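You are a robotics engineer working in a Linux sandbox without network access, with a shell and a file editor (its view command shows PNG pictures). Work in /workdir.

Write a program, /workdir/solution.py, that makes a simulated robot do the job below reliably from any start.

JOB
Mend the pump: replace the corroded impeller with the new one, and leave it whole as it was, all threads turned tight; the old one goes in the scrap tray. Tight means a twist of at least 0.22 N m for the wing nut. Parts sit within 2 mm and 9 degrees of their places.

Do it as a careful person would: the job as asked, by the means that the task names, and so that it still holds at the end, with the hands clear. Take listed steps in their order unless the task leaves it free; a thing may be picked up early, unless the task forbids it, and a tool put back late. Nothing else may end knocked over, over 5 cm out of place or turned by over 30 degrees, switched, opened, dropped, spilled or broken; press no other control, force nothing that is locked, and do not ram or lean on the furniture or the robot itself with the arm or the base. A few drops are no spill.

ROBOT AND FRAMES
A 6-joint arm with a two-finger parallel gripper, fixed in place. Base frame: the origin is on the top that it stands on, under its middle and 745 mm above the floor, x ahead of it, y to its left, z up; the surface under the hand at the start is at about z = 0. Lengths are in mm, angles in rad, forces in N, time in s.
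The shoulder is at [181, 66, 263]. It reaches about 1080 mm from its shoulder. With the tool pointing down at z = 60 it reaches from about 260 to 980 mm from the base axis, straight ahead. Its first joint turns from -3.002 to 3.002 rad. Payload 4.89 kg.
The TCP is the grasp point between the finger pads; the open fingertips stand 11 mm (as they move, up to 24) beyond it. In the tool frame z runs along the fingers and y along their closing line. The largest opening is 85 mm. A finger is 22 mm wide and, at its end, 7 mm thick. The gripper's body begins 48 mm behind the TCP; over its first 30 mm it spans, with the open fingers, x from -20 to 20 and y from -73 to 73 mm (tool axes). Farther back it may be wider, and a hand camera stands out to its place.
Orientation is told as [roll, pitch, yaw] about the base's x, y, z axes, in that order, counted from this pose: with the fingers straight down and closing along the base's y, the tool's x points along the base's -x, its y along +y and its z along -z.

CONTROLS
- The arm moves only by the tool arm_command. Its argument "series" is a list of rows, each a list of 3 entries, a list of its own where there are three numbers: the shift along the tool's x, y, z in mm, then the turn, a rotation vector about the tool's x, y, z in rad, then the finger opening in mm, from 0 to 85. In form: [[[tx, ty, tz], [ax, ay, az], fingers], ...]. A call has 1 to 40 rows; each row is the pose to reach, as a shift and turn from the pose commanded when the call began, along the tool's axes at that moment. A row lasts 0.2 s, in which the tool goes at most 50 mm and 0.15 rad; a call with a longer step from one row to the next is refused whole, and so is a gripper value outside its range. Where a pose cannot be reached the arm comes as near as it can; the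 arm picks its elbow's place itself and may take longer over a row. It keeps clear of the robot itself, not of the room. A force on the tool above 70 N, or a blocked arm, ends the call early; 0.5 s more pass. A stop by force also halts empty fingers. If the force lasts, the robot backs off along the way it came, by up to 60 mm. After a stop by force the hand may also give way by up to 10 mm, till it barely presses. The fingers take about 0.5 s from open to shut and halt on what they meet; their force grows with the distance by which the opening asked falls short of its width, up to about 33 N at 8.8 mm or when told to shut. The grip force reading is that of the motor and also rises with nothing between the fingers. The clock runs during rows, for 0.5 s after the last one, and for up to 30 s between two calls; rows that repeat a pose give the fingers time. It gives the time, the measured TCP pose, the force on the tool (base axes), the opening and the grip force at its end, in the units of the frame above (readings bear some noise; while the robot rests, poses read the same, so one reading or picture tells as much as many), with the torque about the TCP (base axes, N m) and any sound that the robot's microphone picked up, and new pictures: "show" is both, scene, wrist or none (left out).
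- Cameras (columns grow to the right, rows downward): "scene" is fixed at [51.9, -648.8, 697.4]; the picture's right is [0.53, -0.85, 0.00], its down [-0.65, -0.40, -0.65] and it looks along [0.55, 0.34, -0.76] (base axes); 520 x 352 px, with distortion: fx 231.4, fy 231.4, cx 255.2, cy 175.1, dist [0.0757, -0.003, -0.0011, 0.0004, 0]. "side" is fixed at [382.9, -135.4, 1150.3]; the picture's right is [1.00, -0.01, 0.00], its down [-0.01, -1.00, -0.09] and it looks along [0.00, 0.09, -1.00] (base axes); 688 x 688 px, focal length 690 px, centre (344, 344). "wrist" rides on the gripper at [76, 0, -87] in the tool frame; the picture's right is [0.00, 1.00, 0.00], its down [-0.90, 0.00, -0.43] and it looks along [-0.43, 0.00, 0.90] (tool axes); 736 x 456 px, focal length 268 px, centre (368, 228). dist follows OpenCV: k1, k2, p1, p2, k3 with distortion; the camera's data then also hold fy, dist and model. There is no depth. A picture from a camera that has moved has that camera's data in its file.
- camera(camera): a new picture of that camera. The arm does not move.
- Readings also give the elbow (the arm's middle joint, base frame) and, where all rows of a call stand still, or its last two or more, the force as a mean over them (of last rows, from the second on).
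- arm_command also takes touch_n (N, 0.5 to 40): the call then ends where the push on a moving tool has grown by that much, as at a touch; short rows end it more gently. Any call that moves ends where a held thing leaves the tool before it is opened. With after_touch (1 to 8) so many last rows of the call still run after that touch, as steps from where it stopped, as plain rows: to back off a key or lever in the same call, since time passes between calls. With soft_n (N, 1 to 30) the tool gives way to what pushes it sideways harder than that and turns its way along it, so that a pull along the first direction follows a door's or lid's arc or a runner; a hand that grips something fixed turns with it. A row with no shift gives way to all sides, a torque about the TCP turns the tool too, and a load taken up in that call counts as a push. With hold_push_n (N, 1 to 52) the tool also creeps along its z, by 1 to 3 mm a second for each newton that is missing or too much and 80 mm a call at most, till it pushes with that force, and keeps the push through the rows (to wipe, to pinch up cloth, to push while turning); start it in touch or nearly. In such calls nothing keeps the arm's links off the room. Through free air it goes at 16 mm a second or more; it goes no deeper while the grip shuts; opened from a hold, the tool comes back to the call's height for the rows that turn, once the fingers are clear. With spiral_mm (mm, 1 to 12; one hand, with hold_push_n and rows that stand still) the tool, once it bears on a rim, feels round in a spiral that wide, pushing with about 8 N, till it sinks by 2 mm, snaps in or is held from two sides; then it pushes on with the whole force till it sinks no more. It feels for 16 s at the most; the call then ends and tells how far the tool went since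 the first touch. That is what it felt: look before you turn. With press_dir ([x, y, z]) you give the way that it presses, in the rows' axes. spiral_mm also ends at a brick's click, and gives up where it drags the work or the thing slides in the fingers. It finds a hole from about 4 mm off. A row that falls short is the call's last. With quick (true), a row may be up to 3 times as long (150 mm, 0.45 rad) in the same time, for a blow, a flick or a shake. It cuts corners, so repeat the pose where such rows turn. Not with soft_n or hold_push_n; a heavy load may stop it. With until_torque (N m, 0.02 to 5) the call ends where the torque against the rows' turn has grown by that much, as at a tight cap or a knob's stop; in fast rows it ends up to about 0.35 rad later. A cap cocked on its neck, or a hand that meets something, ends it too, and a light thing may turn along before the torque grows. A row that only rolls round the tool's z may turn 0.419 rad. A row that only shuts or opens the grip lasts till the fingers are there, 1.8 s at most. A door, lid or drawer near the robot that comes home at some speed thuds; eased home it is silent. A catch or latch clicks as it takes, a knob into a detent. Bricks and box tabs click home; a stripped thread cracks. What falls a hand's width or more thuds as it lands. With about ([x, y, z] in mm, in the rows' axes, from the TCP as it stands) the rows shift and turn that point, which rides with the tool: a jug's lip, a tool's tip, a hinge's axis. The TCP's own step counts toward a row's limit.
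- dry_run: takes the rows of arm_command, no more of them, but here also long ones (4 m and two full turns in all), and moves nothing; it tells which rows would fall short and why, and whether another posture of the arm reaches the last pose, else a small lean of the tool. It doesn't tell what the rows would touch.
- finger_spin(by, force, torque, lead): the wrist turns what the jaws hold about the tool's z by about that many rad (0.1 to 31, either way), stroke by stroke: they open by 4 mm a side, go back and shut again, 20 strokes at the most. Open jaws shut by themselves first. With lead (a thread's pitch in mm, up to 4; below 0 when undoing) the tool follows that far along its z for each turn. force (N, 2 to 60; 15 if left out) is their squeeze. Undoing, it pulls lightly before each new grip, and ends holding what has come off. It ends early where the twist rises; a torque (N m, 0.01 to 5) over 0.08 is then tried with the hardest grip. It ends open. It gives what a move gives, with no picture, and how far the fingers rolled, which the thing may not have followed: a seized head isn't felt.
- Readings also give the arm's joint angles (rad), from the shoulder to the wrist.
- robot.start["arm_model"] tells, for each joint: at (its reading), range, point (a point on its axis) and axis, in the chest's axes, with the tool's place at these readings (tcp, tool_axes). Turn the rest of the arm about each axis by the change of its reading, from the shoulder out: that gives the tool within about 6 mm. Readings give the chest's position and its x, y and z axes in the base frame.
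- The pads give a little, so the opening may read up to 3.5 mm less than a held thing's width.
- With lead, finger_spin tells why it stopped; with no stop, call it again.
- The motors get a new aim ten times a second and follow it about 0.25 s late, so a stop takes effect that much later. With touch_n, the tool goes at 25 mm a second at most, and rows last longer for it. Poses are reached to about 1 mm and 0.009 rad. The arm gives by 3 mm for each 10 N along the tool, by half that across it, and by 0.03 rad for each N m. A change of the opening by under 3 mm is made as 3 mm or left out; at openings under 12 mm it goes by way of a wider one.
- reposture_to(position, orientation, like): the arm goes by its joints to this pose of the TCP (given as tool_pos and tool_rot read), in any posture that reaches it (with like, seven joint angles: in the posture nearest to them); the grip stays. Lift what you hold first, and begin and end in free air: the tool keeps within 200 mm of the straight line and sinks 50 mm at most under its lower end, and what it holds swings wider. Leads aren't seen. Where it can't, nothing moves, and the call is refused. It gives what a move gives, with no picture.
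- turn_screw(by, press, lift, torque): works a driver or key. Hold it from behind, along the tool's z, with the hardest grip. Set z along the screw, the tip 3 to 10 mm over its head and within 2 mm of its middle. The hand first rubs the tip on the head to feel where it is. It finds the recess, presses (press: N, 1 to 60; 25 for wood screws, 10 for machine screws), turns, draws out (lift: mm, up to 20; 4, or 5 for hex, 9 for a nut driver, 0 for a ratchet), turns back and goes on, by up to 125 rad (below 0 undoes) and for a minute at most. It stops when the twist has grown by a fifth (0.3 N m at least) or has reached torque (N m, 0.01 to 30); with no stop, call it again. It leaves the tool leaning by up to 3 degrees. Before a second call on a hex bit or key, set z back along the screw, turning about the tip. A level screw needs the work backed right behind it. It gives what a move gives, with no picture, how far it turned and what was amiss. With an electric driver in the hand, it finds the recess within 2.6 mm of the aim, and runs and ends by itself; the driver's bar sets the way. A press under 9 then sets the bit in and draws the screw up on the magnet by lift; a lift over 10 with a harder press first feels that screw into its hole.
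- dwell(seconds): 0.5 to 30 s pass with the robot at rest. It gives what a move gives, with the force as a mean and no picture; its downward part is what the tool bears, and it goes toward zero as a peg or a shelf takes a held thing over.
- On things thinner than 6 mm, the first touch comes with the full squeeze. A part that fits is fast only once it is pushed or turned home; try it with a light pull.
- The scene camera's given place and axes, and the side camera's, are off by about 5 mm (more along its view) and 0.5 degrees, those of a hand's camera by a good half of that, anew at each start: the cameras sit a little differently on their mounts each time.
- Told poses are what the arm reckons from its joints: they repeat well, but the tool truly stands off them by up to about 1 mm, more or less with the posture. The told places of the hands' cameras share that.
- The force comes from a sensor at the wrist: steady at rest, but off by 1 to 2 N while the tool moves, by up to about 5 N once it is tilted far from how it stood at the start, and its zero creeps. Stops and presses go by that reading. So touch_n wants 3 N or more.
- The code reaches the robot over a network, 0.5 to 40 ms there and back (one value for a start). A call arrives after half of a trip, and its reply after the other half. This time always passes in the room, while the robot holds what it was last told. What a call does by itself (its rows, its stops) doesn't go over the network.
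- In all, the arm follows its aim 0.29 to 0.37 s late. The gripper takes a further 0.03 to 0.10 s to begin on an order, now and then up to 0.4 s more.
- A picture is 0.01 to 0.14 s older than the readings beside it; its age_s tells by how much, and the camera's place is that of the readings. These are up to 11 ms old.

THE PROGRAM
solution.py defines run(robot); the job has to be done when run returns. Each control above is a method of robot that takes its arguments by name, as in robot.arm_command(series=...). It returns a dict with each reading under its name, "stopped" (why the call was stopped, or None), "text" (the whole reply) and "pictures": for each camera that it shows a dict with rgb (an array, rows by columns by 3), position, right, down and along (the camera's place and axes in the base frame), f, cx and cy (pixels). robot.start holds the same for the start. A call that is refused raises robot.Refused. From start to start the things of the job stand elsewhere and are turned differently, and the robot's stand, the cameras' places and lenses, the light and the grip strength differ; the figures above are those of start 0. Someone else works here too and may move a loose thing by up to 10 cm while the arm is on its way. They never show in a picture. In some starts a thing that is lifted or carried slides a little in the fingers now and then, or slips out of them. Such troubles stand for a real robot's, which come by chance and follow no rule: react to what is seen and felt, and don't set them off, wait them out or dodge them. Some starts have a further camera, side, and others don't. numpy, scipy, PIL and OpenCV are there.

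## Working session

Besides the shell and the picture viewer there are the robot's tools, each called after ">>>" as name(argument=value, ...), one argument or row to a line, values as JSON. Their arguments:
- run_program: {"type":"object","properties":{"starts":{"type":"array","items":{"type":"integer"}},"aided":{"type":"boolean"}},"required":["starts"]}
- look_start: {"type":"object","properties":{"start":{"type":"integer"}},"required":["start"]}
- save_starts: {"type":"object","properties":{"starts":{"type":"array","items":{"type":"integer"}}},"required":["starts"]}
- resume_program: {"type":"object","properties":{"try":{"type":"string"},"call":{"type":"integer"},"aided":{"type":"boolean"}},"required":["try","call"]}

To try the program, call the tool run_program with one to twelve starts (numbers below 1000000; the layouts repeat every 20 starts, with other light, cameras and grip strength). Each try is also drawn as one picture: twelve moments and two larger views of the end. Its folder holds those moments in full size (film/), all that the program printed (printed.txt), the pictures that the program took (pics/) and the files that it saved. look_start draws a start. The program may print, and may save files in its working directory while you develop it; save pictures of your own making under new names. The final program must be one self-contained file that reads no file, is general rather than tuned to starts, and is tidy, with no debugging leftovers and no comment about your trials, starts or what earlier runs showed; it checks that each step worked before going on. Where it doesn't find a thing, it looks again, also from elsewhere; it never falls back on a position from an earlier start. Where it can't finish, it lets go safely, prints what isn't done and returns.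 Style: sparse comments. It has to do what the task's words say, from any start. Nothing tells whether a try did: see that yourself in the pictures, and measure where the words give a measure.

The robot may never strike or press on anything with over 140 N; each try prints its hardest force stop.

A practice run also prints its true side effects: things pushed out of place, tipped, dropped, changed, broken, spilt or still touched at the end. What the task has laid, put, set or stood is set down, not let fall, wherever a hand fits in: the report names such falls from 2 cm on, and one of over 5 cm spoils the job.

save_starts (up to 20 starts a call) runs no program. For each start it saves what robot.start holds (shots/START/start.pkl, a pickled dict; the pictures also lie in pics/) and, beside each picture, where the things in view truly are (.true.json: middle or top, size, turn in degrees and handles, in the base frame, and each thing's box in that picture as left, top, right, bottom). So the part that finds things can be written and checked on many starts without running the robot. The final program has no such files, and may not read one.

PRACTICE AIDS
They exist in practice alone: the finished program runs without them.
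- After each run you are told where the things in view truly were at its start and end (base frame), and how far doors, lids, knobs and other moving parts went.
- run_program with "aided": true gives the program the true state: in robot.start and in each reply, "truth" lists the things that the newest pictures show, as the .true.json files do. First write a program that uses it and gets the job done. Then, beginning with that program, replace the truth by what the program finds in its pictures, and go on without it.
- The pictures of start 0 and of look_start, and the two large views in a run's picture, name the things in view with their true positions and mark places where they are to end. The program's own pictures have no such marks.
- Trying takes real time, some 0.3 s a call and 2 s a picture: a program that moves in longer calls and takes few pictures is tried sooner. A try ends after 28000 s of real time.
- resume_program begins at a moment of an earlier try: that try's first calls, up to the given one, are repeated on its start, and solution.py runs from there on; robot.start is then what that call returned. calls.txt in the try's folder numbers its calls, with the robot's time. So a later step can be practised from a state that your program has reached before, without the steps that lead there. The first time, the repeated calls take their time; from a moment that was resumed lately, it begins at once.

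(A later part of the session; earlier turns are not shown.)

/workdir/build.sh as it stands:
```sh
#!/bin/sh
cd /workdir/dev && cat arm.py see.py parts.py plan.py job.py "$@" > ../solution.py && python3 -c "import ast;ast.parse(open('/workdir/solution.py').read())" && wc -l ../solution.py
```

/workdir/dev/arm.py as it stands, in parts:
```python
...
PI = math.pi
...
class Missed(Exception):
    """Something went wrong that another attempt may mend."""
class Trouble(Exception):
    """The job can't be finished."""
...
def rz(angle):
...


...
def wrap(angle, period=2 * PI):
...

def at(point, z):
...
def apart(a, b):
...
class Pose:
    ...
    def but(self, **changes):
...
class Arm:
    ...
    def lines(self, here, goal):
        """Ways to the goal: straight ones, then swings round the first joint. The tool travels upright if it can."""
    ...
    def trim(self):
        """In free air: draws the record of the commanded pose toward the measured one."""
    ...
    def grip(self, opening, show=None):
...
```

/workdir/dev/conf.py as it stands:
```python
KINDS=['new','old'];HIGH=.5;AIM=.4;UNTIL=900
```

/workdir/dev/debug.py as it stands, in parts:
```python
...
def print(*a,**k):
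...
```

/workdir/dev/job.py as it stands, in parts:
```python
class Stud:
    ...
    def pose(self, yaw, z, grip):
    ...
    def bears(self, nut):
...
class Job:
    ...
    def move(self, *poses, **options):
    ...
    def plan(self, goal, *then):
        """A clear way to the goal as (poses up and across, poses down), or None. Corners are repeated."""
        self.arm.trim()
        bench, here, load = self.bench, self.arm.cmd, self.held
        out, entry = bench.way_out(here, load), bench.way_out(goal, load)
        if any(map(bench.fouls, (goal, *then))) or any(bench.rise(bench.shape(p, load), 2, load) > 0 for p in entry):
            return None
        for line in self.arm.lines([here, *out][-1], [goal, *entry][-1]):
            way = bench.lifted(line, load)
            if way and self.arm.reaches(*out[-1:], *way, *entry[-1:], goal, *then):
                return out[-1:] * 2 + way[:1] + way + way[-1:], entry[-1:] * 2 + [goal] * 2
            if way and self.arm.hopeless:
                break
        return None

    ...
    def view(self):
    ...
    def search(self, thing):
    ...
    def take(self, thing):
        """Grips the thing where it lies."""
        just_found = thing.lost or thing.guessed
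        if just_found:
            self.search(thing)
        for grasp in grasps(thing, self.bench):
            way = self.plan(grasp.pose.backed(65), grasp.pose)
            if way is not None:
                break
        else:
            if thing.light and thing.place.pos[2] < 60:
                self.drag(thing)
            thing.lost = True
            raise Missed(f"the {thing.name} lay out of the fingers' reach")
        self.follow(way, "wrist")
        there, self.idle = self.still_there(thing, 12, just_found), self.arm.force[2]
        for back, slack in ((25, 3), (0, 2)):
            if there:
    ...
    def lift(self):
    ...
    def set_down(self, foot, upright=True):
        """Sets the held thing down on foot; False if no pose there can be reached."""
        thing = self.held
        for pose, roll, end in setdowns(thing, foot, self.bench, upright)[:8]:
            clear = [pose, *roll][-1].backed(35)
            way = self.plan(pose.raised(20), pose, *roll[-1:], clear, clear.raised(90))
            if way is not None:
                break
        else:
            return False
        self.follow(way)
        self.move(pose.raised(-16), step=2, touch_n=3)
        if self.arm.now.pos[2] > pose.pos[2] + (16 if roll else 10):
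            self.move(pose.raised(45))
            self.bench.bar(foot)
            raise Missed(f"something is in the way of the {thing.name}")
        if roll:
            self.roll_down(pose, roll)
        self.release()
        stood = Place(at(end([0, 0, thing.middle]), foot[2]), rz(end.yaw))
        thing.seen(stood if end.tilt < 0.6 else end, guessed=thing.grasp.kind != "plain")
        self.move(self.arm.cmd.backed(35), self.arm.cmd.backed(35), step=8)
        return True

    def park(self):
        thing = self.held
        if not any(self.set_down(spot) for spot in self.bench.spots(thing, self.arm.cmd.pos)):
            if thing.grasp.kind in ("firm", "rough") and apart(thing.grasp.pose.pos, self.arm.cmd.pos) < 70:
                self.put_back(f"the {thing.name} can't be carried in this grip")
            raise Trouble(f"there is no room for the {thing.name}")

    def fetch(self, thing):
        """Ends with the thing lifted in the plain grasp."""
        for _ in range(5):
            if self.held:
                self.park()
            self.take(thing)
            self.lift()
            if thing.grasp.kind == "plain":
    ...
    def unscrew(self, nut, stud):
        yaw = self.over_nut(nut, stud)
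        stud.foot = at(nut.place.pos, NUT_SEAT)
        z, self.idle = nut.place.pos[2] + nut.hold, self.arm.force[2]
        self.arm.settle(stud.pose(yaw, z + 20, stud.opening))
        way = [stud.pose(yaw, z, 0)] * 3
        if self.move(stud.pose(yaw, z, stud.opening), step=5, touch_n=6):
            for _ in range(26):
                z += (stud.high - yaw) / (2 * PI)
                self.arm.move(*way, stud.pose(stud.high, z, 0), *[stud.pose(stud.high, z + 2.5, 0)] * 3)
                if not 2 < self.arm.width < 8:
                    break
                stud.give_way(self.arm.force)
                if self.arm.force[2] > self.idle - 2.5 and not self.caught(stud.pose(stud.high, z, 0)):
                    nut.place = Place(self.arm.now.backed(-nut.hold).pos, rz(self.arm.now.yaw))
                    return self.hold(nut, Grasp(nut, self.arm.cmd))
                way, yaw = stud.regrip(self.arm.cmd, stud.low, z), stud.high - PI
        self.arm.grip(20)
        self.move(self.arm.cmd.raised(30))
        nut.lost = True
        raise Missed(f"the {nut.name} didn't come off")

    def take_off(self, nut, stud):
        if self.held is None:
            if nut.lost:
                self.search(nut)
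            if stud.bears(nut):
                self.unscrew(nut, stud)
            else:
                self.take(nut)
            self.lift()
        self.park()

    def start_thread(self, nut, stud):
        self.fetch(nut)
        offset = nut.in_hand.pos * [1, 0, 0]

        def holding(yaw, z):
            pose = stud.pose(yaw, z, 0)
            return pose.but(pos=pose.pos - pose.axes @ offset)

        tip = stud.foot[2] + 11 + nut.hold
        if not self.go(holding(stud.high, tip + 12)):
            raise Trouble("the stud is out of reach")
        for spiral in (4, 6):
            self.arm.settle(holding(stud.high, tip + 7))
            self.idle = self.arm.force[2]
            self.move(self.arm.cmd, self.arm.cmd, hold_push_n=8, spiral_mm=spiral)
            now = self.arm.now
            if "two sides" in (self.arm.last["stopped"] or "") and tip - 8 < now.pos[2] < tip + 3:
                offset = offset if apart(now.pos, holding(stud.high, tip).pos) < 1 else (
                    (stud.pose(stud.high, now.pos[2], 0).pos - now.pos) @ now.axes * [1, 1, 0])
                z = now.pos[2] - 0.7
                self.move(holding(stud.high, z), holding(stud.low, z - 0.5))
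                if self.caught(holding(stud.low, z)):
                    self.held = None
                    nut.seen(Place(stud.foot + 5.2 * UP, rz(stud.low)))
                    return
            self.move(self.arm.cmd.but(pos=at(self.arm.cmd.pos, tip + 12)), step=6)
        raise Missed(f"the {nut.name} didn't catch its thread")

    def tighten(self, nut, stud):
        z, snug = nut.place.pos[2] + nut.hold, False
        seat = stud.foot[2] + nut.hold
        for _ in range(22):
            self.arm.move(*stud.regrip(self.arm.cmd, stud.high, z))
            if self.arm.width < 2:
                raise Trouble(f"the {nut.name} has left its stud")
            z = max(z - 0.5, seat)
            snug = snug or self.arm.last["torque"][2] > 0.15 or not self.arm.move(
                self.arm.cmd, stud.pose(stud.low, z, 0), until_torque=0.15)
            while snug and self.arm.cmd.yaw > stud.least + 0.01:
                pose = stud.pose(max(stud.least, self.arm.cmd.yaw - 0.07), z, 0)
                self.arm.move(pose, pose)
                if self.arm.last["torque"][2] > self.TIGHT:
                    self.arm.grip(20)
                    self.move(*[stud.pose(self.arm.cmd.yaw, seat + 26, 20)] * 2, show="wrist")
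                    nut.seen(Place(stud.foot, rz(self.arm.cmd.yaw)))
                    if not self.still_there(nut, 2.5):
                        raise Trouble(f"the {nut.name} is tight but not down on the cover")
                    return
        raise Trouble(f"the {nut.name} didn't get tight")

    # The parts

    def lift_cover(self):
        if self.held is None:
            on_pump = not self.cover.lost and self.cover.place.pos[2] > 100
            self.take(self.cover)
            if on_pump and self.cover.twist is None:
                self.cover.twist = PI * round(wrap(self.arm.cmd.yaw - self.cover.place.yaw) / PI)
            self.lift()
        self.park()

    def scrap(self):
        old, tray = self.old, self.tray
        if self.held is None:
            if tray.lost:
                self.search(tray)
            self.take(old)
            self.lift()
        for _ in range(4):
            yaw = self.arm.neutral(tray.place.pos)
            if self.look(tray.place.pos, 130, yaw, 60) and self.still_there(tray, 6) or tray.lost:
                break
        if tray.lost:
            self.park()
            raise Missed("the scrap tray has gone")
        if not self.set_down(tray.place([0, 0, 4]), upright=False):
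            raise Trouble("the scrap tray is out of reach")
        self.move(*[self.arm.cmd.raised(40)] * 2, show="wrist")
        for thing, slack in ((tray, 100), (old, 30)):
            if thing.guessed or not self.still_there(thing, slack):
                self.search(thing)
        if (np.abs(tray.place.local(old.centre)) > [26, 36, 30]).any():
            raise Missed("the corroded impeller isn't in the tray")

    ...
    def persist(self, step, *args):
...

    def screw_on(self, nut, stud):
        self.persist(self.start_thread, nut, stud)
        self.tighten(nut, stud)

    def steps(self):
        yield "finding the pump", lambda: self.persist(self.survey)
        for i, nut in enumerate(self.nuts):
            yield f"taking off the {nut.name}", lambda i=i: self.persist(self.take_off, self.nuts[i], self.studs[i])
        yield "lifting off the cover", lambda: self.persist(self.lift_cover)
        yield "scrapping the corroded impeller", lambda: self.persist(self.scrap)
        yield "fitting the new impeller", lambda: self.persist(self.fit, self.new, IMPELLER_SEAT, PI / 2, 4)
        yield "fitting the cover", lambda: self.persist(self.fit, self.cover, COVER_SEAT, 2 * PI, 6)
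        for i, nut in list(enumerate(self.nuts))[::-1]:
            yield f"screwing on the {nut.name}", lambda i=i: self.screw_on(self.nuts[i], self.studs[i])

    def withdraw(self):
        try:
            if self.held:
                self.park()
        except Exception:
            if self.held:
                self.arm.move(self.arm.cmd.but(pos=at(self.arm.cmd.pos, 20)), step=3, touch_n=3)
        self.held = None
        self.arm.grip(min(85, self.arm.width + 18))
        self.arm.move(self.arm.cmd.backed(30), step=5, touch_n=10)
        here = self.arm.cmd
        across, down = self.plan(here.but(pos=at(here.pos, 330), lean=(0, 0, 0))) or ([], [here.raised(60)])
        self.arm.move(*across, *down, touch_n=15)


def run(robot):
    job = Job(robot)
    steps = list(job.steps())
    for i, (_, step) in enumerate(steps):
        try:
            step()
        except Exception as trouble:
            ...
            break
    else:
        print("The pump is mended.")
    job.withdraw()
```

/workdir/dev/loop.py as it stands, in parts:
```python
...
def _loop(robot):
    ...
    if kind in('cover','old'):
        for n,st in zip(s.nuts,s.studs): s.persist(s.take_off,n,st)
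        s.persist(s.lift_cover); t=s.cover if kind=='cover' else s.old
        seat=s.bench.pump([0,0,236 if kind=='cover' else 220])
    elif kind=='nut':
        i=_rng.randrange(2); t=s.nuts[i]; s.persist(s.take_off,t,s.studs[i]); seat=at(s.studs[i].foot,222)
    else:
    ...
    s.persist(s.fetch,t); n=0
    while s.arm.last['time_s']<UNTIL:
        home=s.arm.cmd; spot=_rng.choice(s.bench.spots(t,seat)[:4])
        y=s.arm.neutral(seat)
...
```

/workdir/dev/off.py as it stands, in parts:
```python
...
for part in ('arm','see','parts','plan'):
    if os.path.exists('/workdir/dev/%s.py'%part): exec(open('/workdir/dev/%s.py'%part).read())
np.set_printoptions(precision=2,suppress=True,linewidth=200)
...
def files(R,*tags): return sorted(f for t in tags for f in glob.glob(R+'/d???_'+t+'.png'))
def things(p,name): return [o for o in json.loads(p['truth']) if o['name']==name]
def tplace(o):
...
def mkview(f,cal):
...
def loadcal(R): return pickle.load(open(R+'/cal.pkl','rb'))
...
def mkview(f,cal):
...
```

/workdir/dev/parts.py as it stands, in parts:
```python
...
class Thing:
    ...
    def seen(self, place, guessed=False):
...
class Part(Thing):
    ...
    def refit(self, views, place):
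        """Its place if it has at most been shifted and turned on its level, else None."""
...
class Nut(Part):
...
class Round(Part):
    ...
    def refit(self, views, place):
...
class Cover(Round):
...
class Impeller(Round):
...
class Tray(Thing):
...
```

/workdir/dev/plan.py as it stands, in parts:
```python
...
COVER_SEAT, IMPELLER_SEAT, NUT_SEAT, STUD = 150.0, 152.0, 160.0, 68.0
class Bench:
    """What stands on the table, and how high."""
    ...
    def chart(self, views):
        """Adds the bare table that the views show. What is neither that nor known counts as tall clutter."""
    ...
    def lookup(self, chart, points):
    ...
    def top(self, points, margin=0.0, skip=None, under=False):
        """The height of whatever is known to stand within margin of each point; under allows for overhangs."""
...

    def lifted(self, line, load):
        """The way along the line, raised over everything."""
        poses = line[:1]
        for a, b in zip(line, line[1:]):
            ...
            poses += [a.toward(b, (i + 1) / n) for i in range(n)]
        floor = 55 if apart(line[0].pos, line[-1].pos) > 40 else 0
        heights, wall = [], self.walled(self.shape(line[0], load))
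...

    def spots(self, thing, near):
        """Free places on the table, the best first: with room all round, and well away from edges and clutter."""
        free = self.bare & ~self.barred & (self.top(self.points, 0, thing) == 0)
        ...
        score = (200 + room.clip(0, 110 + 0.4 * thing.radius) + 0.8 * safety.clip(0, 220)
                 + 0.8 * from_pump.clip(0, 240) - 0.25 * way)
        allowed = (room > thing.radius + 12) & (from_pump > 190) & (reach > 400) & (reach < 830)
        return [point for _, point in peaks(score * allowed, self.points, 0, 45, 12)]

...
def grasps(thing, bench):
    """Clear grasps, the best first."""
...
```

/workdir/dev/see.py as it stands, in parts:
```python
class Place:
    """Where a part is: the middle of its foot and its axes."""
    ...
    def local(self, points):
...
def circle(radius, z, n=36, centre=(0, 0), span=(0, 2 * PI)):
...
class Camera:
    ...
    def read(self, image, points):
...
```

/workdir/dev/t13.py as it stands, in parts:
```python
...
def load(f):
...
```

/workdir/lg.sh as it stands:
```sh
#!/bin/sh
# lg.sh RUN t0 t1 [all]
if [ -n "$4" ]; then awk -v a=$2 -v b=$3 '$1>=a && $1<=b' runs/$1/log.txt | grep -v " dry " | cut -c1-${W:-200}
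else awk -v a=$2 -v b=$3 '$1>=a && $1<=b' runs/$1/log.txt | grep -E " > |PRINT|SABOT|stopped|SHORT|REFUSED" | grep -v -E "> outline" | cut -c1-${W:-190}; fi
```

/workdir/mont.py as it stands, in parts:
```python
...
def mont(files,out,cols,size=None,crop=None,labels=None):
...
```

```bash
cd /workdir && cat > /tmp/e3.py <<'EOF'
import sys; sys.path.insert(0,'/workdir/dev'); from ed import ed
ed('plan.py',
'''    def spots(self, thing, near):
''','''    def run_out(self):
        """For each cell, how far a thing could roll from the pump in about its direction."""
        rays = self.pump.pos + np.arange(0, 640, 8)[:, None, None] * circle(1, 0, 72)
        lengths = 8.0 * self.lookup(self.table & ~self.bulk, rays).cumprod(0).sum(0)
        x, y, _ = np.moveaxis(self.points - self.pump.pos, -1, 0)
        return ndimage.uniform_filter1d(lengths, 11, mode="wrap")[np.floor(np.arctan2(y, x) * 36 / PI).astype(int)]

    def spots(self, thing, near):
''',
'''                 + 0.8 * from_pump.clip(0, 240) - 0.25 * way)
''','''                 + 0.8 * from_pump.clip(0, 240) - 0.25 * way + 0.1 * thing.weight * self.run_out())
''')
ed('job.py',
'''            self.search(thing)
        for grasp in grasps(thing, self.bench):
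''','''            self.search(thing)
        for stud in self.studs:
            if isinstance(thing, Nut) and stud.bears(thing):
                return self.unscrew(thing, stud)
        for grasp in grasps(thing, self.bench):
''',
('''    def take_off(self, nut, stud):''','''    def start_thread('''),'',
'''                raise Trouble(f"the {nut.name} has left its stud")
''','''                break
''',
('''                    self.arm.grip(20)
                    self.move(*[stud.pose(self.arm.cmd.yaw, seat + 26''','''    # The parts'''),
'''                    return True
        return False

    def screw_on(self, nut, stud):
        self.start_thread(nut, stud)
        tight = self.tighten(nut, stud)
        self.arm.grip(20)
        self.arm.trim()
        self.move(*[stud.pose(self.arm.cmd.yaw, stud.foot[2] + nut.hold + 26, 20)] * 2, show="wrist")
        place = nut.refit([self.view()], Place(stud.foot, rz(self.arm.cmd.yaw)))
        if not tight or place is None or apart(place.pos, stud.foot) > 2.5:
            nut.lost = True
            raise Missed(f"the {nut.name} isn't tight down on the cover")
        nut.seen(place)

''',
('''    def lift_cover(self):''','''    def scrap(self):'''),
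'''    def take_off(self, thing):
        if self.held is None:
            self.take(thing)
            if thing is self.cover and thing.twist is None and thing.place.pos[2] > 100 and thing.grasp.kind == "plain":
                thing.twist = PI * round(wrap(self.arm.cmd.yaw - thing.place.yaw) / PI)
            self.lift()
        self.park()

''',
('''    def screw_on(self, nut, stud):
        self.persist(''','''    def withdraw(self):'''),
'''    def steps(self):
        """Each step as (its name, its method, the arguments)."""
        steps = [("finding the pump", self.survey)]
        steps += [(f"taking off the {part.name}", self.take_off, part) for part in (*self.nuts, self.cover)]
        steps += [("scrapping the corroded impeller", self.scrap),
                  ("fitting the new impeller", self.fit, self.new, IMPELLER_SEAT, PI / 2, 4),
                  ("fitting the cover", self.fit, self.cover, COVER_SEAT, 2 * PI, 6)]
        return steps + [(f"screwing on the {nut.name}", self.screw_on, nut) for nut in self.nuts[::-1]]

''',
'''    def screw_on(self, nut, stud):
        self.start_thread''','''    def screw_on(self, nut):
        stud = self.studs[self.nuts.index(nut)]
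        self.start_thread''',
('''    steps = list(job.steps())''','''            break
    else:
        print("The pump'''),
'''    steps = job.steps()
    for i, (_, *step) in enumerate(steps):
        try:
            job.persist(*step)
        except Exception as trouble:
            print(f"Stopped: {trouble}. Not done: {', '.join(name for name, *_ in steps[i:])}.")
''')
EOF
python3 /tmp/e3.py; sed -i 's/s.persist(s.take_off,n,st)/s.persist(s.take_off,n)/; s/s.persist(s.lift_cover)/s.persist(s.take_off,s.cover)/; s/s.persist(s.take_off,t,s.studs\[i\])/s.persist(s.take_off,t)/' dev/loop.py
cat > dev/t16.py <<'EOF'
exec(open('/workdir/dev/off.py').read())
ims=[];lab=[];done=set()
for R in sorted(glob.glob('/workdir/runs/0[23]*_start*'),reverse=True):
    n=int(R.split('_start')[1])
    if n%20 in done or not os.path.exists(R+'/cal.pkl'): continue
    done.add(n%20); cal=loadcal(R); vs=[mkview(f,cal) for f in files(R,'look_round')[:3]]
    ths=[]
    for nm,x in (('scrap tray',Tray('t')),('new impeller',Impeller('n','brass'))):
        o=[o for v in vs for o in things(v.picture,nm)]
        if o: x.seen(tplace(o[0])); ths.append(x)
    b=Bench(Place(cal['c'],rz(cal['yaw'])),ths,None); b.chart(vs)
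    for x,near in ((Nut('a'),b.pump([68,0,0])),(Nut('b'),b.pump([-68,0,0])),(Cover('c'),b.pump.pos)):
        s=b.spots(x,near)[0]; x.seen(Place(s,rz(cal['yaw']))); ths.append(x)
    im=(np.dstack([b.clutter,b.bare&(b.top(b.points)==0),b.table])*200).astype(np.uint8)
    ims.append(im[15:-15,30:]); lab.append('%s %s'%(os.path.basename(R),b.pump.local(s)[:2].round()))
mont(ims,'/workdir/v/a.png',5,(300,300),labels=lab)
EOF
python3 dev/t16.py
```

```text
(no output)
```

View /workdir/v/a.png

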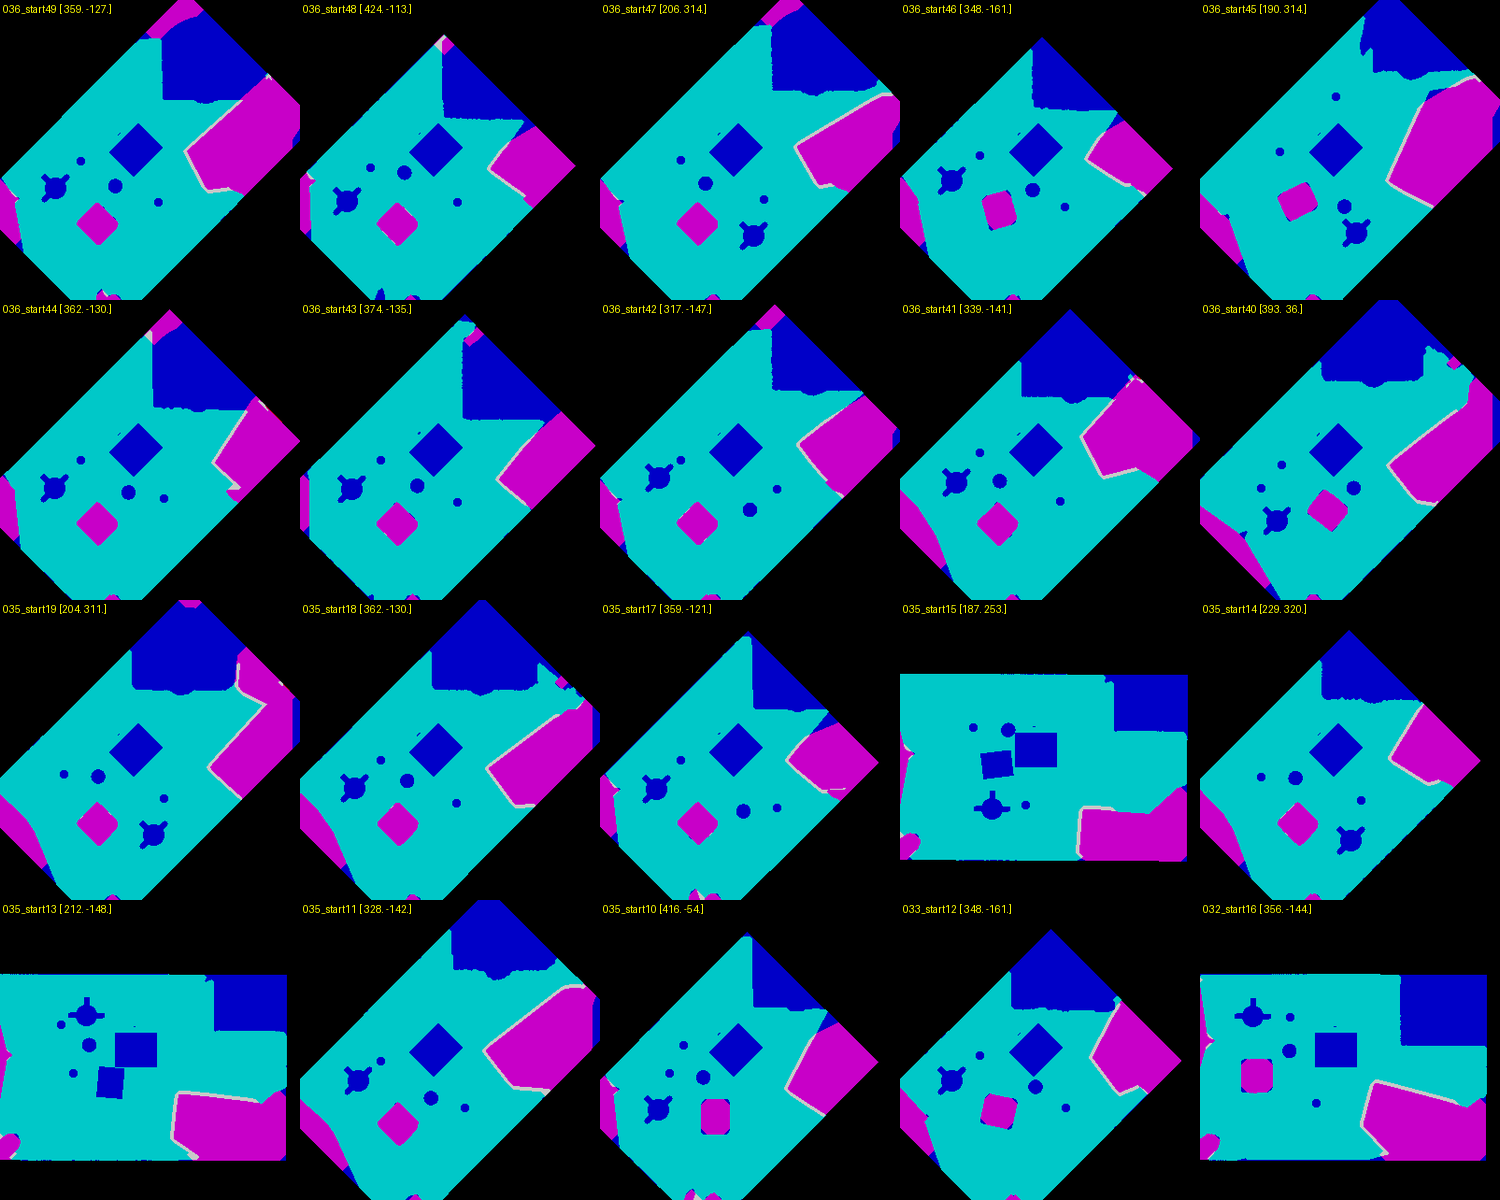

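```bash
cd /workdir && cat > /tmp/e4.py <<'EOF'
import sys; sys.path.insert(0,'/workdir/dev'); from ed import ed
ed('plan.py',
'''    def lifted(self, line, load):
        """The way along the line, raised over everything."""
''','''    def lifted(self, line, load, low):
        """The way along the line, raised over everything; if low, it keeps no higher than that needs."""
''',
'''        floor = 55 if''','''        if low:
            poses[1:-1] = [p.but(pos=at(p.pos, min(line[0].pos[2], line[-1].pos[2]))) for p in poses[1:-1]]
        floor = 55 if''')
ed('job.py',
'''        for line in self.arm.lines([here, *out][-1], [goal, *entry][-1]):
            way = bench.lifted(line, load)
''','''        for i, line in enumerate(self.arm.lines([here, *out][-1], [goal, *entry][-1])):
            way = bench.lifted(line, load, i == 0 and load is not None and load.grasp.kind == "plain")
''')
EOF
python3 /tmp/e4.py; grep -n "lifted(" dev/*.py | grep -v "^dev/t"; sed -i 's/spot=_rng.choice(s.bench.spots(t,seat)\[:4\])/spot=_rng.choice(s.bench.spots(t,seat)[:2])/' dev/loop.py; echo "KINDS=['cover'];HIGH=.7;AIM=.15;UNTIL=900" > dev/conf.py; ./build.sh debug.py loop.py conf.py
```

```text
dev/job.py:66:            way = bench.lifted(line, load, i == 0 and load is not None and load.grasp.kind == "plain")
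dev/plan.py:113:    def lifted(self, line, load, low):
2126 ../solution.py
```

>>> run_program(
  starts=[5,7,9,13,15,16,0,1,3,6,12,19],
  aided=true,
)

```text
start 5: the program ran to its end; ended at 993 s after 382 calls; force stops 0; side effects: tp cover was dropped, not set down; picture: runs/037_start5/film.png
truly, at the start (base frame, mm): new impeller middle [675.0, -307.0, 13.0], turned -150.0 degrees; pump cover middle [422.0, -356.0, 176.0], turned -45.0 degrees; wing nut middle [385.0, -297.0, 171.0], turned -45.0 degrees; wing nut middle [481.0, -393.0, 171.0], turned -45.0 degrees; corroded impeller middle [433.0, -345.0, 165.0], turned -45.0 degrees; scrap tray inside top [643.0, -502.0, 4.0], turned 25.0 degrees
truly, at the end (base frame, mm): new impeller middle [706.0, -333.0, 13.0], turned -139.0 degrees; pump cover middle [781.0, -271.0, 26.0], turned -29.0 degrees; wing nut middle [204.0, -346.0, 11.0], turned -89.0 degrees; wing nut middle [470.0, -577.0, 11.0], turned -83.0 degrees; corroded impeller middle [433.0, -345.0, 165.0], turned -45.0 degrees; scrap tray inside top [661.0, -494.0, 4.0], turned 34.0 degrees; scrap tray middle [661.0, -494.0, 14.0], turned 34.0 degrees; bearing grease tin middle [1085.0, -442.0, 55.0], turned -56.0 degrees
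282 Trying again: the second wing nut slipped out
340 Trying again: the second wing nut slipped out
345 Trying again: the way was blocked
967 END cover 7

start 7: the program ran to its end; ended at 956 s after 341 calls; force stops 0; side effects: tp cover was dropped, not set down; picture: runs/037_start7/film.png
truly, at the start (base frame, mm): new impeller middle [505.0, -475.0, 13.0], turned -40.0 degrees; pump cover middle [351.0, -356.0, 176.0], turned -45.0 degrees; wing nut middle [314.0, -297.0, 171.0], turned -45.0 degrees; wing nut middle [410.0, -393.0, 171.0], turned -45.0 degrees; corroded impeller middle [362.0, -345.0, 165.0], turned -45.0 degrees; scrap tray inside top [665.0, -502.0, 4.0], turned -45.0 degrees
truly, at the end (base frame, mm): new impeller middle [505.0, -475.0, 13.0], turned -40.0 degrees; pump cover middle [591.0, -174.0, 26.0], turned -30.0 degrees; wing nut middle [490.0, -621.0, 11.0], turned -66.0 degrees; wing nut middle [603.0, -321.0, 11.0], turned -43.0 degrees; corroded impeller middle [362.0, -345.0, 165.0], turned -45.0 degrees; scrap tray inside top [665.0, -502.0, 4.0], turned -45.0 degrees
750 Trying again: the cover wasn't where it had been seen
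920 END cover 5

start 9: the program ran to its end; ended at 949 s after 347 calls; force stops 0; side effects: tp cover was dropped, not set down; picture: runs/037_start9/film.png
truly, at the start (base frame, mm): new impeller middle [481.0, -398.0, 13.0], turned 55.0 degrees; pump cover middle [316.0, -320.0, 176.0], turned -45.0 degrees; wing nut middle [279.0, -262.0, 171.0], turned -45.0 degrees; wing nut middle [375.0, -358.0, 171.0], turned -45.0 degrees; corroded impeller middle [327.0, -310.0, 165.0], turned -45.0 degrees; scrap tray inside top [629.0, -467.0, 4.0], turned -45.0 degrees; scrap tray middle [629.0, -467.0, 14.0], turned -45.0 degrees
truly, at the end (base frame, mm): new impeller middle [482.0, -395.0, 13.0], turned 53.0 degrees; pump cover middle [504.0, -664.0, 26.0], turned -33.0 degrees; wing nut middle [584.0, -246.0, 7.0], turned 126.0 degrees; wing nut middle [413.0, -589.0, 11.0], turned 84.0 degrees; corroded impeller middle [327.0, -310.0, 165.0], turned -45.0 degrees; scrap tray inside top [629.0, -467.0, 4.0], turned -45.0 degrees; scrap tray middle [629.0, -467.0, 14.0], turned -45.0 degrees
929 END cover 6

start 13: the program ran to its end; ended at 1343 s after 466 calls; force stops 0; side effects: tp cover on the floor; tp cover was dropped, not set down; picture: runs/037_start13/film.png
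truly, at the start (base frame, mm): new impeller middle [190.0, -701.0, 13.0], turned -157.0 degrees; pump cover middle [197.0, -500.0, 176.0], turned -90.0 degrees; wing nut middle [212.0, -432.0, 171.0], turned -90.0 degrees; wing nut middle [212.0, -568.0, 171.0], turned -90.0 degrees; corroded impeller middle [212.0, -500.0, 165.0], turned -90.0 degrees; scrap tray inside top [351.0, -610.0, 4.0], turned -95.0 degrees
truly, at the end (base frame, mm): new impeller middle [190.0, -701.0, 13.0], turned -157.0 degrees; pump cover middle [-627.0, -416.0, -698.0], turned 48.0 degrees; wing nut middle [104.0, -820.0, 11.0], turned -96.0 degrees; wing nut middle [312.0, -768.0, 11.0], turned -81.0 degrees; corroded impeller middle [212.0, -500.0, 165.0], turned -90.0 degrees; scrap tray inside top [351.0, -610.0, 4.0], turned -95.0 degrees; scrap tray middle [351.0, -610.0, 14.0], turned -95.0 degrees
1316 FAIL cover 6 the cover wasn't found
1316 END cover 6

start 15: the program ran to its end; ended at 926 s after 318 calls; force stops 0; side effects: tp cover was dropped, not set down; picture: runs/037_start15/film.png
truly, at the start (base frame, mm): new impeller middle [126.0, -619.0, 13.0], turned -114.0 degrees; pump cover middle [197.0, -500.0, 176.0], turned -90.0 degrees; wing nut middle [212.0, -432.0, 171.0], turned -90.0 degrees; wing nut middle [212.0, -568.0, 171.0], turned -90.0 degrees; corroded impeller middle [212.0, -500.0, 165.0], turned -90.0 degrees; scrap tray inside top [274.0, -667.0, 4.0], turned 7.0 degrees
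truly, at the end (base frame, mm): new impeller middle [126.0, -619.0, 13.0], turned -114.0 degrees; pump cover middle [446.0, -693.0, 26.0], turned -70.0 degrees; wing nut middle [448.0, -544.0, 11.0], turned -66.0 degrees; wing nut middle [116.0, -769.0, 11.0], turned -96.0 degrees; corroded impeller middle [212.0, -500.0, 165.0], turned -90.0 degrees; scrap tray inside top [259.0, -666.0, 4.0], turned 8.0 degrees; scrap tray middle [259.0, -666.0, 14.0], turned 8.0 degrees
902 END cover 5

start 16: the program ran to its end; ended at 631 s after 189 calls; force stops 0; side effects: none; picture: runs/037_start16/film.png
truly, at the start (base frame, mm): new impeller middle [166.0, -649.0, 13.0], turned -151.0 degrees; pump cover middle [147.0, -450.0, 176.0], turned -90.0 degrees; wing nut middle [162.0, -382.0, 171.0], turned -90.0 degrees; wing nut middle [162.0, -518.0, 171.0], turned -90.0 degrees; corroded impeller middle [162.0, -450.0, 165.0], turned -90.0 degrees; scrap tray inside top [265.0, -775.0, 4.0], turned -90.0 degrees
truly, at the end (base frame, mm): new impeller middle [166.0, -649.0, 13.0], turned -151.0 degrees; pump cover middle [286.0, -484.0, 27.0], turned 24.0 degrees; wing nut middle [54.0, -747.0, 11.0], turned -101.0 degrees; wing nut middle [346.0, -606.0, 11.0], turned -76.0 degrees; corroded impeller middle [162.0, -450.0, 165.0], turned -90.0 degrees; scrap tray inside top [265.0, -775.0, 4.0], turned -90.0 degrees
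413 Trying again: the cover wasn't where it had been seen
413 Trying again: the cover lay out of the fingers' reach
470 Trying again: the cover wasn't where it had been seen
487 Trying again: the cover wasn't where it had been seen
487 Trying again: the cover lay out of the fingers' reach
546 Trying again: the cover wasn't where it had been seen
556 Trying again: the cover wasn't where it had been seen
564 Trying again: the cover wasn't where it had been seen
564 Trying again: the cover lay out of the fingers' reach
620 Trying again: the cover wasn't where it had been seen
620 FAIL cover 1 the cover wasn't where it had been seen
620 END cover 1

start 0: the program ran to its end; ended at 1136 s after 387 calls; force stops 0; side effects: none; picture: runs/037_start0/film.png
truly, at the start (base frame, mm): new impeller middle [560.0, -93.0, 13.0], turned 31.0 degrees; pump cover middle [387.0, -179.0, 176.0], turned -45.0 degrees; wing nut middle [349.0, -120.0, 171.0], turned -45.0 degrees; wing nut middle [445.0, -216.0, 171.0], turned -45.0 degrees; corroded impeller middle [397.0, -168.0, 165.0], turned -45.0 degrees; scrap tray inside top [643.0, -202.0, 4.0], turned 142.0 degrees
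truly, at the end (base frame, mm): new impeller middle [560.0, -93.0, 13.0], turned 31.0 degrees; pump cover middle [691.0, -431.0, 26.0], turned -43.0 degrees; wing nut middle [558.0, -493.0, 11.0], turned -56.0 degrees; wing nut middle [552.0, -370.0, 11.0], turned -40.0 degrees; corroded impeller middle [397.0, -168.0, 165.0], turned -45.0 degrees; scrap tray inside top [643.0, -202.0, 4.0], turned 142.0 degrees; scrap tray middle [643.0, -202.0, 14.0], turned 142.0 degrees
1114 END cover 5

start 1: the program ran to its end; ended at 1343 s after 412 calls; force stops 0; side effects: tp cover on the floor; tp cover was dropped, not set down; picture: runs/037_start1/film.png
truly, at the start (base frame, mm): new impeller middle [460.0, -323.0, 13.0], turned 34.0 degrees; pump cover middle [316.0, -179.0, 176.0], turned -45.0 degrees; wing nut middle [279.0, -120.0, 171.0], turned -45.0 degrees; wing nut middle [375.0, -216.0, 171.0], turned -45.0 degrees; corroded impeller middle [327.0, -168.0, 165.0], turned -45.0 degrees; scrap tray inside top [629.0, -325.0, 4.0], turned -45.0 degrees; scrap tray middle [629.0, -325.0, 14.0], turned -45.0 degrees
truly, at the end (base frame, mm): new impeller middle [460.0, -323.0, 13.0], turned 34.0 degrees; pump cover middle [479.0, -756.0, -699.0], turned 42.0 degrees; wing nut middle [475.0, -469.0, 11.0], turned -61.0 degrees; wing nut middle [833.0, -71.0, 7.0], turned 11.0 degrees; corroded impeller middle [327.0, -169.0, 165.0], turned -45.0 degrees; scrap tray inside top [629.0, -325.0, 4.0], turned -45.0 degrees; scrap tray middle [629.0, -325.0, 14.0], turned -45.0 degrees
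1320 FAIL cover 4 the cover wasn't found
1320 END cover 4

start 3: the program ran to its end; ended at 1038 s after 372 calls; force stops 0; side effects: tp cover was dropped, not set down; picture: runs/037_start3/film.png
truly, at the start (base frame, mm): new impeller middle [410.0, -390.0, 13.0], turned -150.0 degrees; pump cover middle [245.0, -320.0, 176.0], turned -45.0 degrees; wing nut middle [208.0, -262.0, 171.0], turned -45.0 degrees; wing nut middle [304.0, -358.0, 171.0], turned -45.0 degrees; corroded impeller middle [256.0, -310.0, 165.0], turned -45.0 degrees; scrap tray inside top [559.0, -467.0, 4.0], turned -45.0 degrees; pump leaflet middle [280.0, 164.0, 133.0], turned -39.0 degrees
truly, at the end (base frame, mm): new impeller middle [411.0, -390.0, 13.0], turned -150.0 degrees; pump cover middle [442.0, -660.0, 26.0], turned -69.0 degrees; wing nut middle [488.0, -250.0, 11.0], turned -46.0 degrees; wing nut middle [310.0, -569.0, 7.0], turned 173.0 degrees; corroded impeller middle [256.0, -310.0, 165.0], turned -45.0 degrees; scrap tray inside top [559.0, -467.0, 4.0], turned -45.0 degrees; scrap tray middle [559.0, -467.0, 14.0], turned -45.0 degrees
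876 Trying again: the cover wasn't where it had been seen
1014 END cover 7

start 6: the program ran to its end; ended at 991 s after 364 calls; force stops 0; side effects: tp cover was dropped, not set down; picture: runs/037_start6/film.png
truly, at the start (base frame, mm): new impeller middle [463.0, -218.0, 13.0], turned -132.0 degrees; pump cover middle [281.0, -214.0, 176.0], turned -45.0 degrees; wing nut middle [243.0, -156.0, 171.0], turned -45.0 degrees; wing nut middle [339.0, -252.0, 171.0], turned -45.0 degrees; corroded impeller middle [291.0, -204.0, 165.0], turned -45.0 degrees; scrap tray inside top [537.0, -354.0, 4.0], turned 106.0 degrees
truly, at the end (base frame, mm): new impeller middle [462.0, -217.0, 13.0], turned -132.0 degrees; pump cover middle [494.0, -569.0, 26.0], turned -62.0 degrees; wing nut middle [541.0, -92.0, 11.0], turned -27.0 degrees; wing nut middle [379.0, -440.0, 11.0], turned -72.0 degrees; corroded impeller middle [291.0, -204.0, 165.0], turned -45.0 degrees; scrap tray inside top [537.0, -354.0, 4.0], turned 106.0 degrees; scrap tray middle [537.0, -354.0, 14.0], turned 106.0 degrees
966 END cover 6

start 12: the program ran to its end; ended at 972 s after 392 calls; force stops 0; side effects: tp cover was dropped, not set down; picture: runs/037_start12/film.png
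truly, at the start (base frame, mm): new impeller middle [450.0, -135.0, 13.0], turned -66.0 degrees; pump cover middle [281.0, -144.0, 176.0], turned -45.0 degrees; wing nut middle [243.0, -85.0, 171.0], turned -45.0 degrees; wing nut middle [339.0, -181.0, 171.0], turned -45.0 degrees; corroded impeller middle [291.0, -133.0, 165.0], turned -45.0 degrees; scrap tray inside top [542.0, -285.0, 4.0], turned 168.0 degrees
truly, at the end (base frame, mm): new impeller middle [457.0, -141.0, 13.0], turned -68.0 degrees; pump cover middle [486.0, -496.0, 26.0], turned -60.0 degrees; wing nut middle [540.0, -18.0, 11.0], turned 162.0 degrees; wing nut middle [364.0, -361.0, 11.0], turned -66.0 degrees; corroded impeller middle [292.0, -133.0, 165.0], turned -45.0 degrees; scrap tray inside top [557.0, -291.0, 4.0], turned 164.0 degrees; scrap tray middle [557.0, -291.0, 14.0], turned 164.0 degrees
947 END cover 6

start 19: the program ran to its end; ended at 796 s after 274 calls; force stops 0; side effects: tp scrap was pushed out of place; tp cover was dropped, not set down; picture: runs/037_start19/film.png
truly, at the start (base frame, mm): new impeller middle [476.0, -365.0, 13.0], turned 24.0 degrees; pump cover middle [351.0, -214.0, 176.0], turned -45.0 degrees; wing nut middle [314.0, -156.0, 171.0], turned -45.0 degrees; wing nut middle [410.0, -252.0, 171.0], turned -45.0 degrees; corroded impeller middle [362.0, -204.0, 165.0], turned -45.0 degrees; scrap tray inside top [665.0, -361.0, 4.0], turned -45.0 degrees
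truly, at the end (base frame, mm): new impeller middle [498.0, -374.0, 13.0], turned 35.0 degrees; pump cover middle [375.0, -424.0, 26.0], turned 73.0 degrees; wing nut middle [582.0, -39.0, 11.0], turned -19.0 degrees; wing nut middle [602.0, -171.0, 11.0], turned -31.0 degrees; corroded impeller middle [362.0, -204.0, 165.0], turned -45.0 degrees; scrap tray inside top [710.0, -397.0, 4.0], turned -52.0 degrees
589 Trying again: the cover wasn't where it had been seen
594 Trying again: the cover wasn't where it had been seen
600 Trying again: the cover wasn't where it had been seen
654 Trying again: the cover wasn't where it had been seen
660 Trying again: the cover wasn't where it had been seen
666 Trying again: the cover wasn't where it had been seen
719 Trying again: the cover wasn't where it had been seen
725 Trying again: the cover wasn't where it had been seen
731 Trying again: the cover wasn't where it had been seen
785 Trying again: the cover wasn't where it had been seen
785 FAIL cover 3 the cover wasn't where it had been seen
785 END cover 3
```

```bash
cd /workdir; python3 sm.py 037 all; W=210 ./lg.sh 037_start5 335 350 all | grep -v "match\|outline"
```

```text
_start0 333.9 z117: ex11/11 F40 ex0/0 P40 OK100
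_start0 458.0 z239: ex139/139 L24 ex0/0 P40 OK154
_start0 635.3 z236: ex0/0 P40 OK50
_start0 698.1 z204: ex139/139 L24 ex0/0 P40 OK150
_start0 862.7 z236: exX/30 exX/30 exX/139 exX/139 ex139/139 L24 ex0/0 P40 OK244
_start0 5 drops
_start1 337.7 z239: ex0/0 P40 OK51
_start1 410.5 z240: ex0/0 P40 OK48
_start1 471.9 z230: ex139/139 L24 ex0/0 P40 OK135
_start1 626.0 z276: exX/0 exX/0 exX/0 exX/0 exX/0 exX/0 exX/0 exX/0 exX/0 exX/0 exX/0 exX/0 exX/0 exX/0 exX/0 exX/0 exX/0 exX/0 exX/0 exX/0 exX/0 exX/0 exX/0 exX/0 exX/0 exX/0 exX/0 exX/0 exX/0 exX/0 exX/0 exX/0 exX/0 exX/0 exX/0 exX/0 exX/0 exX/0 FAIL
_start1 4 drops
start12 388.9 z255: ex125/126 L26 ex0/0 P40 OK139
start12 603.6 z130: ex10/10 F40 ex0/0 P40 OK107
start12 723.7 z182: ex139/139 L24 ex0/0 P40 OK142
start12 885.6 z233: ex0/0 P40 OK51
start12 4 drops
start13 451.7 z203: ex178/180 L26 ex0/0 P40 OK154
start13 622.6 z221: ex0/0 P40 OK49
start13 680.7 z212: ex0/0 P40 OK47
start13 745.5 z233: ex0/0 P40 OK49
start13 806.9 z255: exX/139 exX/139 exX/139 exX/139 exX/139 exX/139 exX/139 exX/139 exX/139 exX/139 exX/139 exX/139 exX/139 exX/139 exX/139 exX/139 exX/139 exX/139 exX/139 exX/139 exX/139 exX/139 exX/139 exX/139 exX/139 exX/139 exX/139 exX/139 FAIL
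start13 5 drops
start15 337.8 z173: ex179/180 L26 ex0/0 P40 OK140
start15 497.6 z270: ex0/0 P40 OK50
start15 562.1 z239: ex180/180 L26 ex0/0 P40 OK145
start15 722.8 z96: ex0/0 P40 OK51
start15 791.6 z113: ex21/21 F40 ex0/0 P40 OK105
start15 5 drops
start16 346.1 z239: ex151/150 !had been seen !the fingers' reach ex150/150 !had been seen !had been seen !the fingers' reach ex151/150 !had been seen !had been seen !had been seen !the fingers' reach ex151/150 !had been seen FAIL
start16 1 drops
start19 333.4 z239: ex14/14 F40 ex0/0 P40 OK103
start19 450.8 z234: ex0/0 P40 OK51
start19 519.0 z240: ex179/180 !had been seen !had been seen !had been seen ex178/180 !had been seen !had been seen !had been seen ex179/180 !had been seen !had been seen !had been seen ex179/180 !had been seen FAIL
start19 3 drops
_start3 333.0 z118: ex0/4 P40 OK47
_start3 393.1 z236: ex124/125 L26 ex0/0 P40 OK137
_start3 551.1 z233: ex0/0 P40 OK49
_start3 613.3 z233: ex0/0 P40 OK51
_start3 676.6 z146: ex0/0 P40 OK48
_start3 744.1 z233: ex0/0 P40 OK49
_start3 806.2 z239: ex0/180 F40 !had been seen ex179/180 L26 ex0/0 P40 OK201
_start3 7 drops
_start5 457.4 z239: ex0/0 P40 OK49
_start5 522.1 z145: ex0/5 P40 OK51
_start5 589.2 z240: ex0/4 F40 ex0/0 P40 OK106
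_start5 711.2 z337: ex0/0 P40 OK51
_start5 776.2 z304: ex0/0 P40 OK48
_start5 839.7 z271: ex0/0 P40 OK51
_start5 913.6 z104: ex0/0 P40 OK47
_start5 7 drops
_start6 329.7 z232: ex10/10 F40 ex0/0 P40 OK104
_start6 455.2 z117: ex0/0 P40 OK48
_start6 516.2 z205: ex8/8 F40 ex0/0 P40 OK116
_start6 694.0 z180: ex8/8 F40 ex0/0 P40 OK103
_start6 812.4 z233: ex139/139 L24 ex0/0 P40 OK146
_start6 5 drops
_start7 337.9 z239: ex0/0 P40 OK49
_start7 406.2 z232: ex0/0 P40 OK49
_start7 475.4 z239: ex13/13 F40 ex0/0 P40 OK106
_start7 597.7 z145: ex179/180 L26 ex0/0 P40 !had been seen ex0/0 F40 ex0/0 P40 OK250
_start7 862.6 z233: ex0/0 P40 OK50
_start7 5 drops
_start9 327.1 z181: ex13/13 F40 ex0/0 P40 OK106
_start9 450.2 z239: ex0/0 P40 OK55
_start9 525.3 z239: ex0/0 P40 OK48
_start9 592.3 z239: ex0/0 P40 OK49
_start9 657.8 z258: ex139/139 L24 ex0/0 P40 OK141
_start9 814.7 z239: ex0/4 F40 ex0/0 P40 OK107
_start9 6 drops
 335.6 #87   > spots second wing nut [[204.0, -346.0, 0.0], [244.0, -318.0, 0.0], [216.0, -390.0, 0.0]] 0.1s
 335.6 #89 park/set_down 16  [204.2, -345.5, 56.1] [-0.0, 0.0, -1.54] w 0.0 F [-0.2, -0.3, -0.3] Tz 0.01    
 339.8 #90 park/set_down 0 {'seconds': 2} [204.2, -345.4, 56.1] [-0.0, 0.0, -1.54] w 0.0 F [-0.12, -0.44, -0.4] Tz 0.01    
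 339.8 #90 PRINT Trying again: the second wing nut slipped out
 339.8 #92 sweeps/look_round 20  [204.1, -345.4, 60.7] [-0.0, 0.0, -1.54] w 0.0 F [0.4, -0.5, -0.2] Tz 0.0 stopped in row 1: the held thing left the tool; the commanded pose is    d020_look_round
 343.0 #93 sweeps/look_round 1  [204.2, -344.9, 90.4] [-0.0, -0.0, -1.54] w 85.2 F [0.1, -1.3, -0.9] Tz 0.0    
 344.7 #93 PRINT Trying again: the way was blocked
 344.7 #95 sweeps/look_round 19  [241.4, -331.9, 329.6] [0.0, 0.0, 0.36] w 85.2 F [0.28, -0.58, -0.65] Tz 0.0    d021_look_round
 349.3 #97 sweeps/look_round 20  [205.3, -386.1, 330.1] [0.0, 0.0, -1.54] w 85.2 F [0.18, -0.37, -0.41] Tz 0.0    d022_look_round
```

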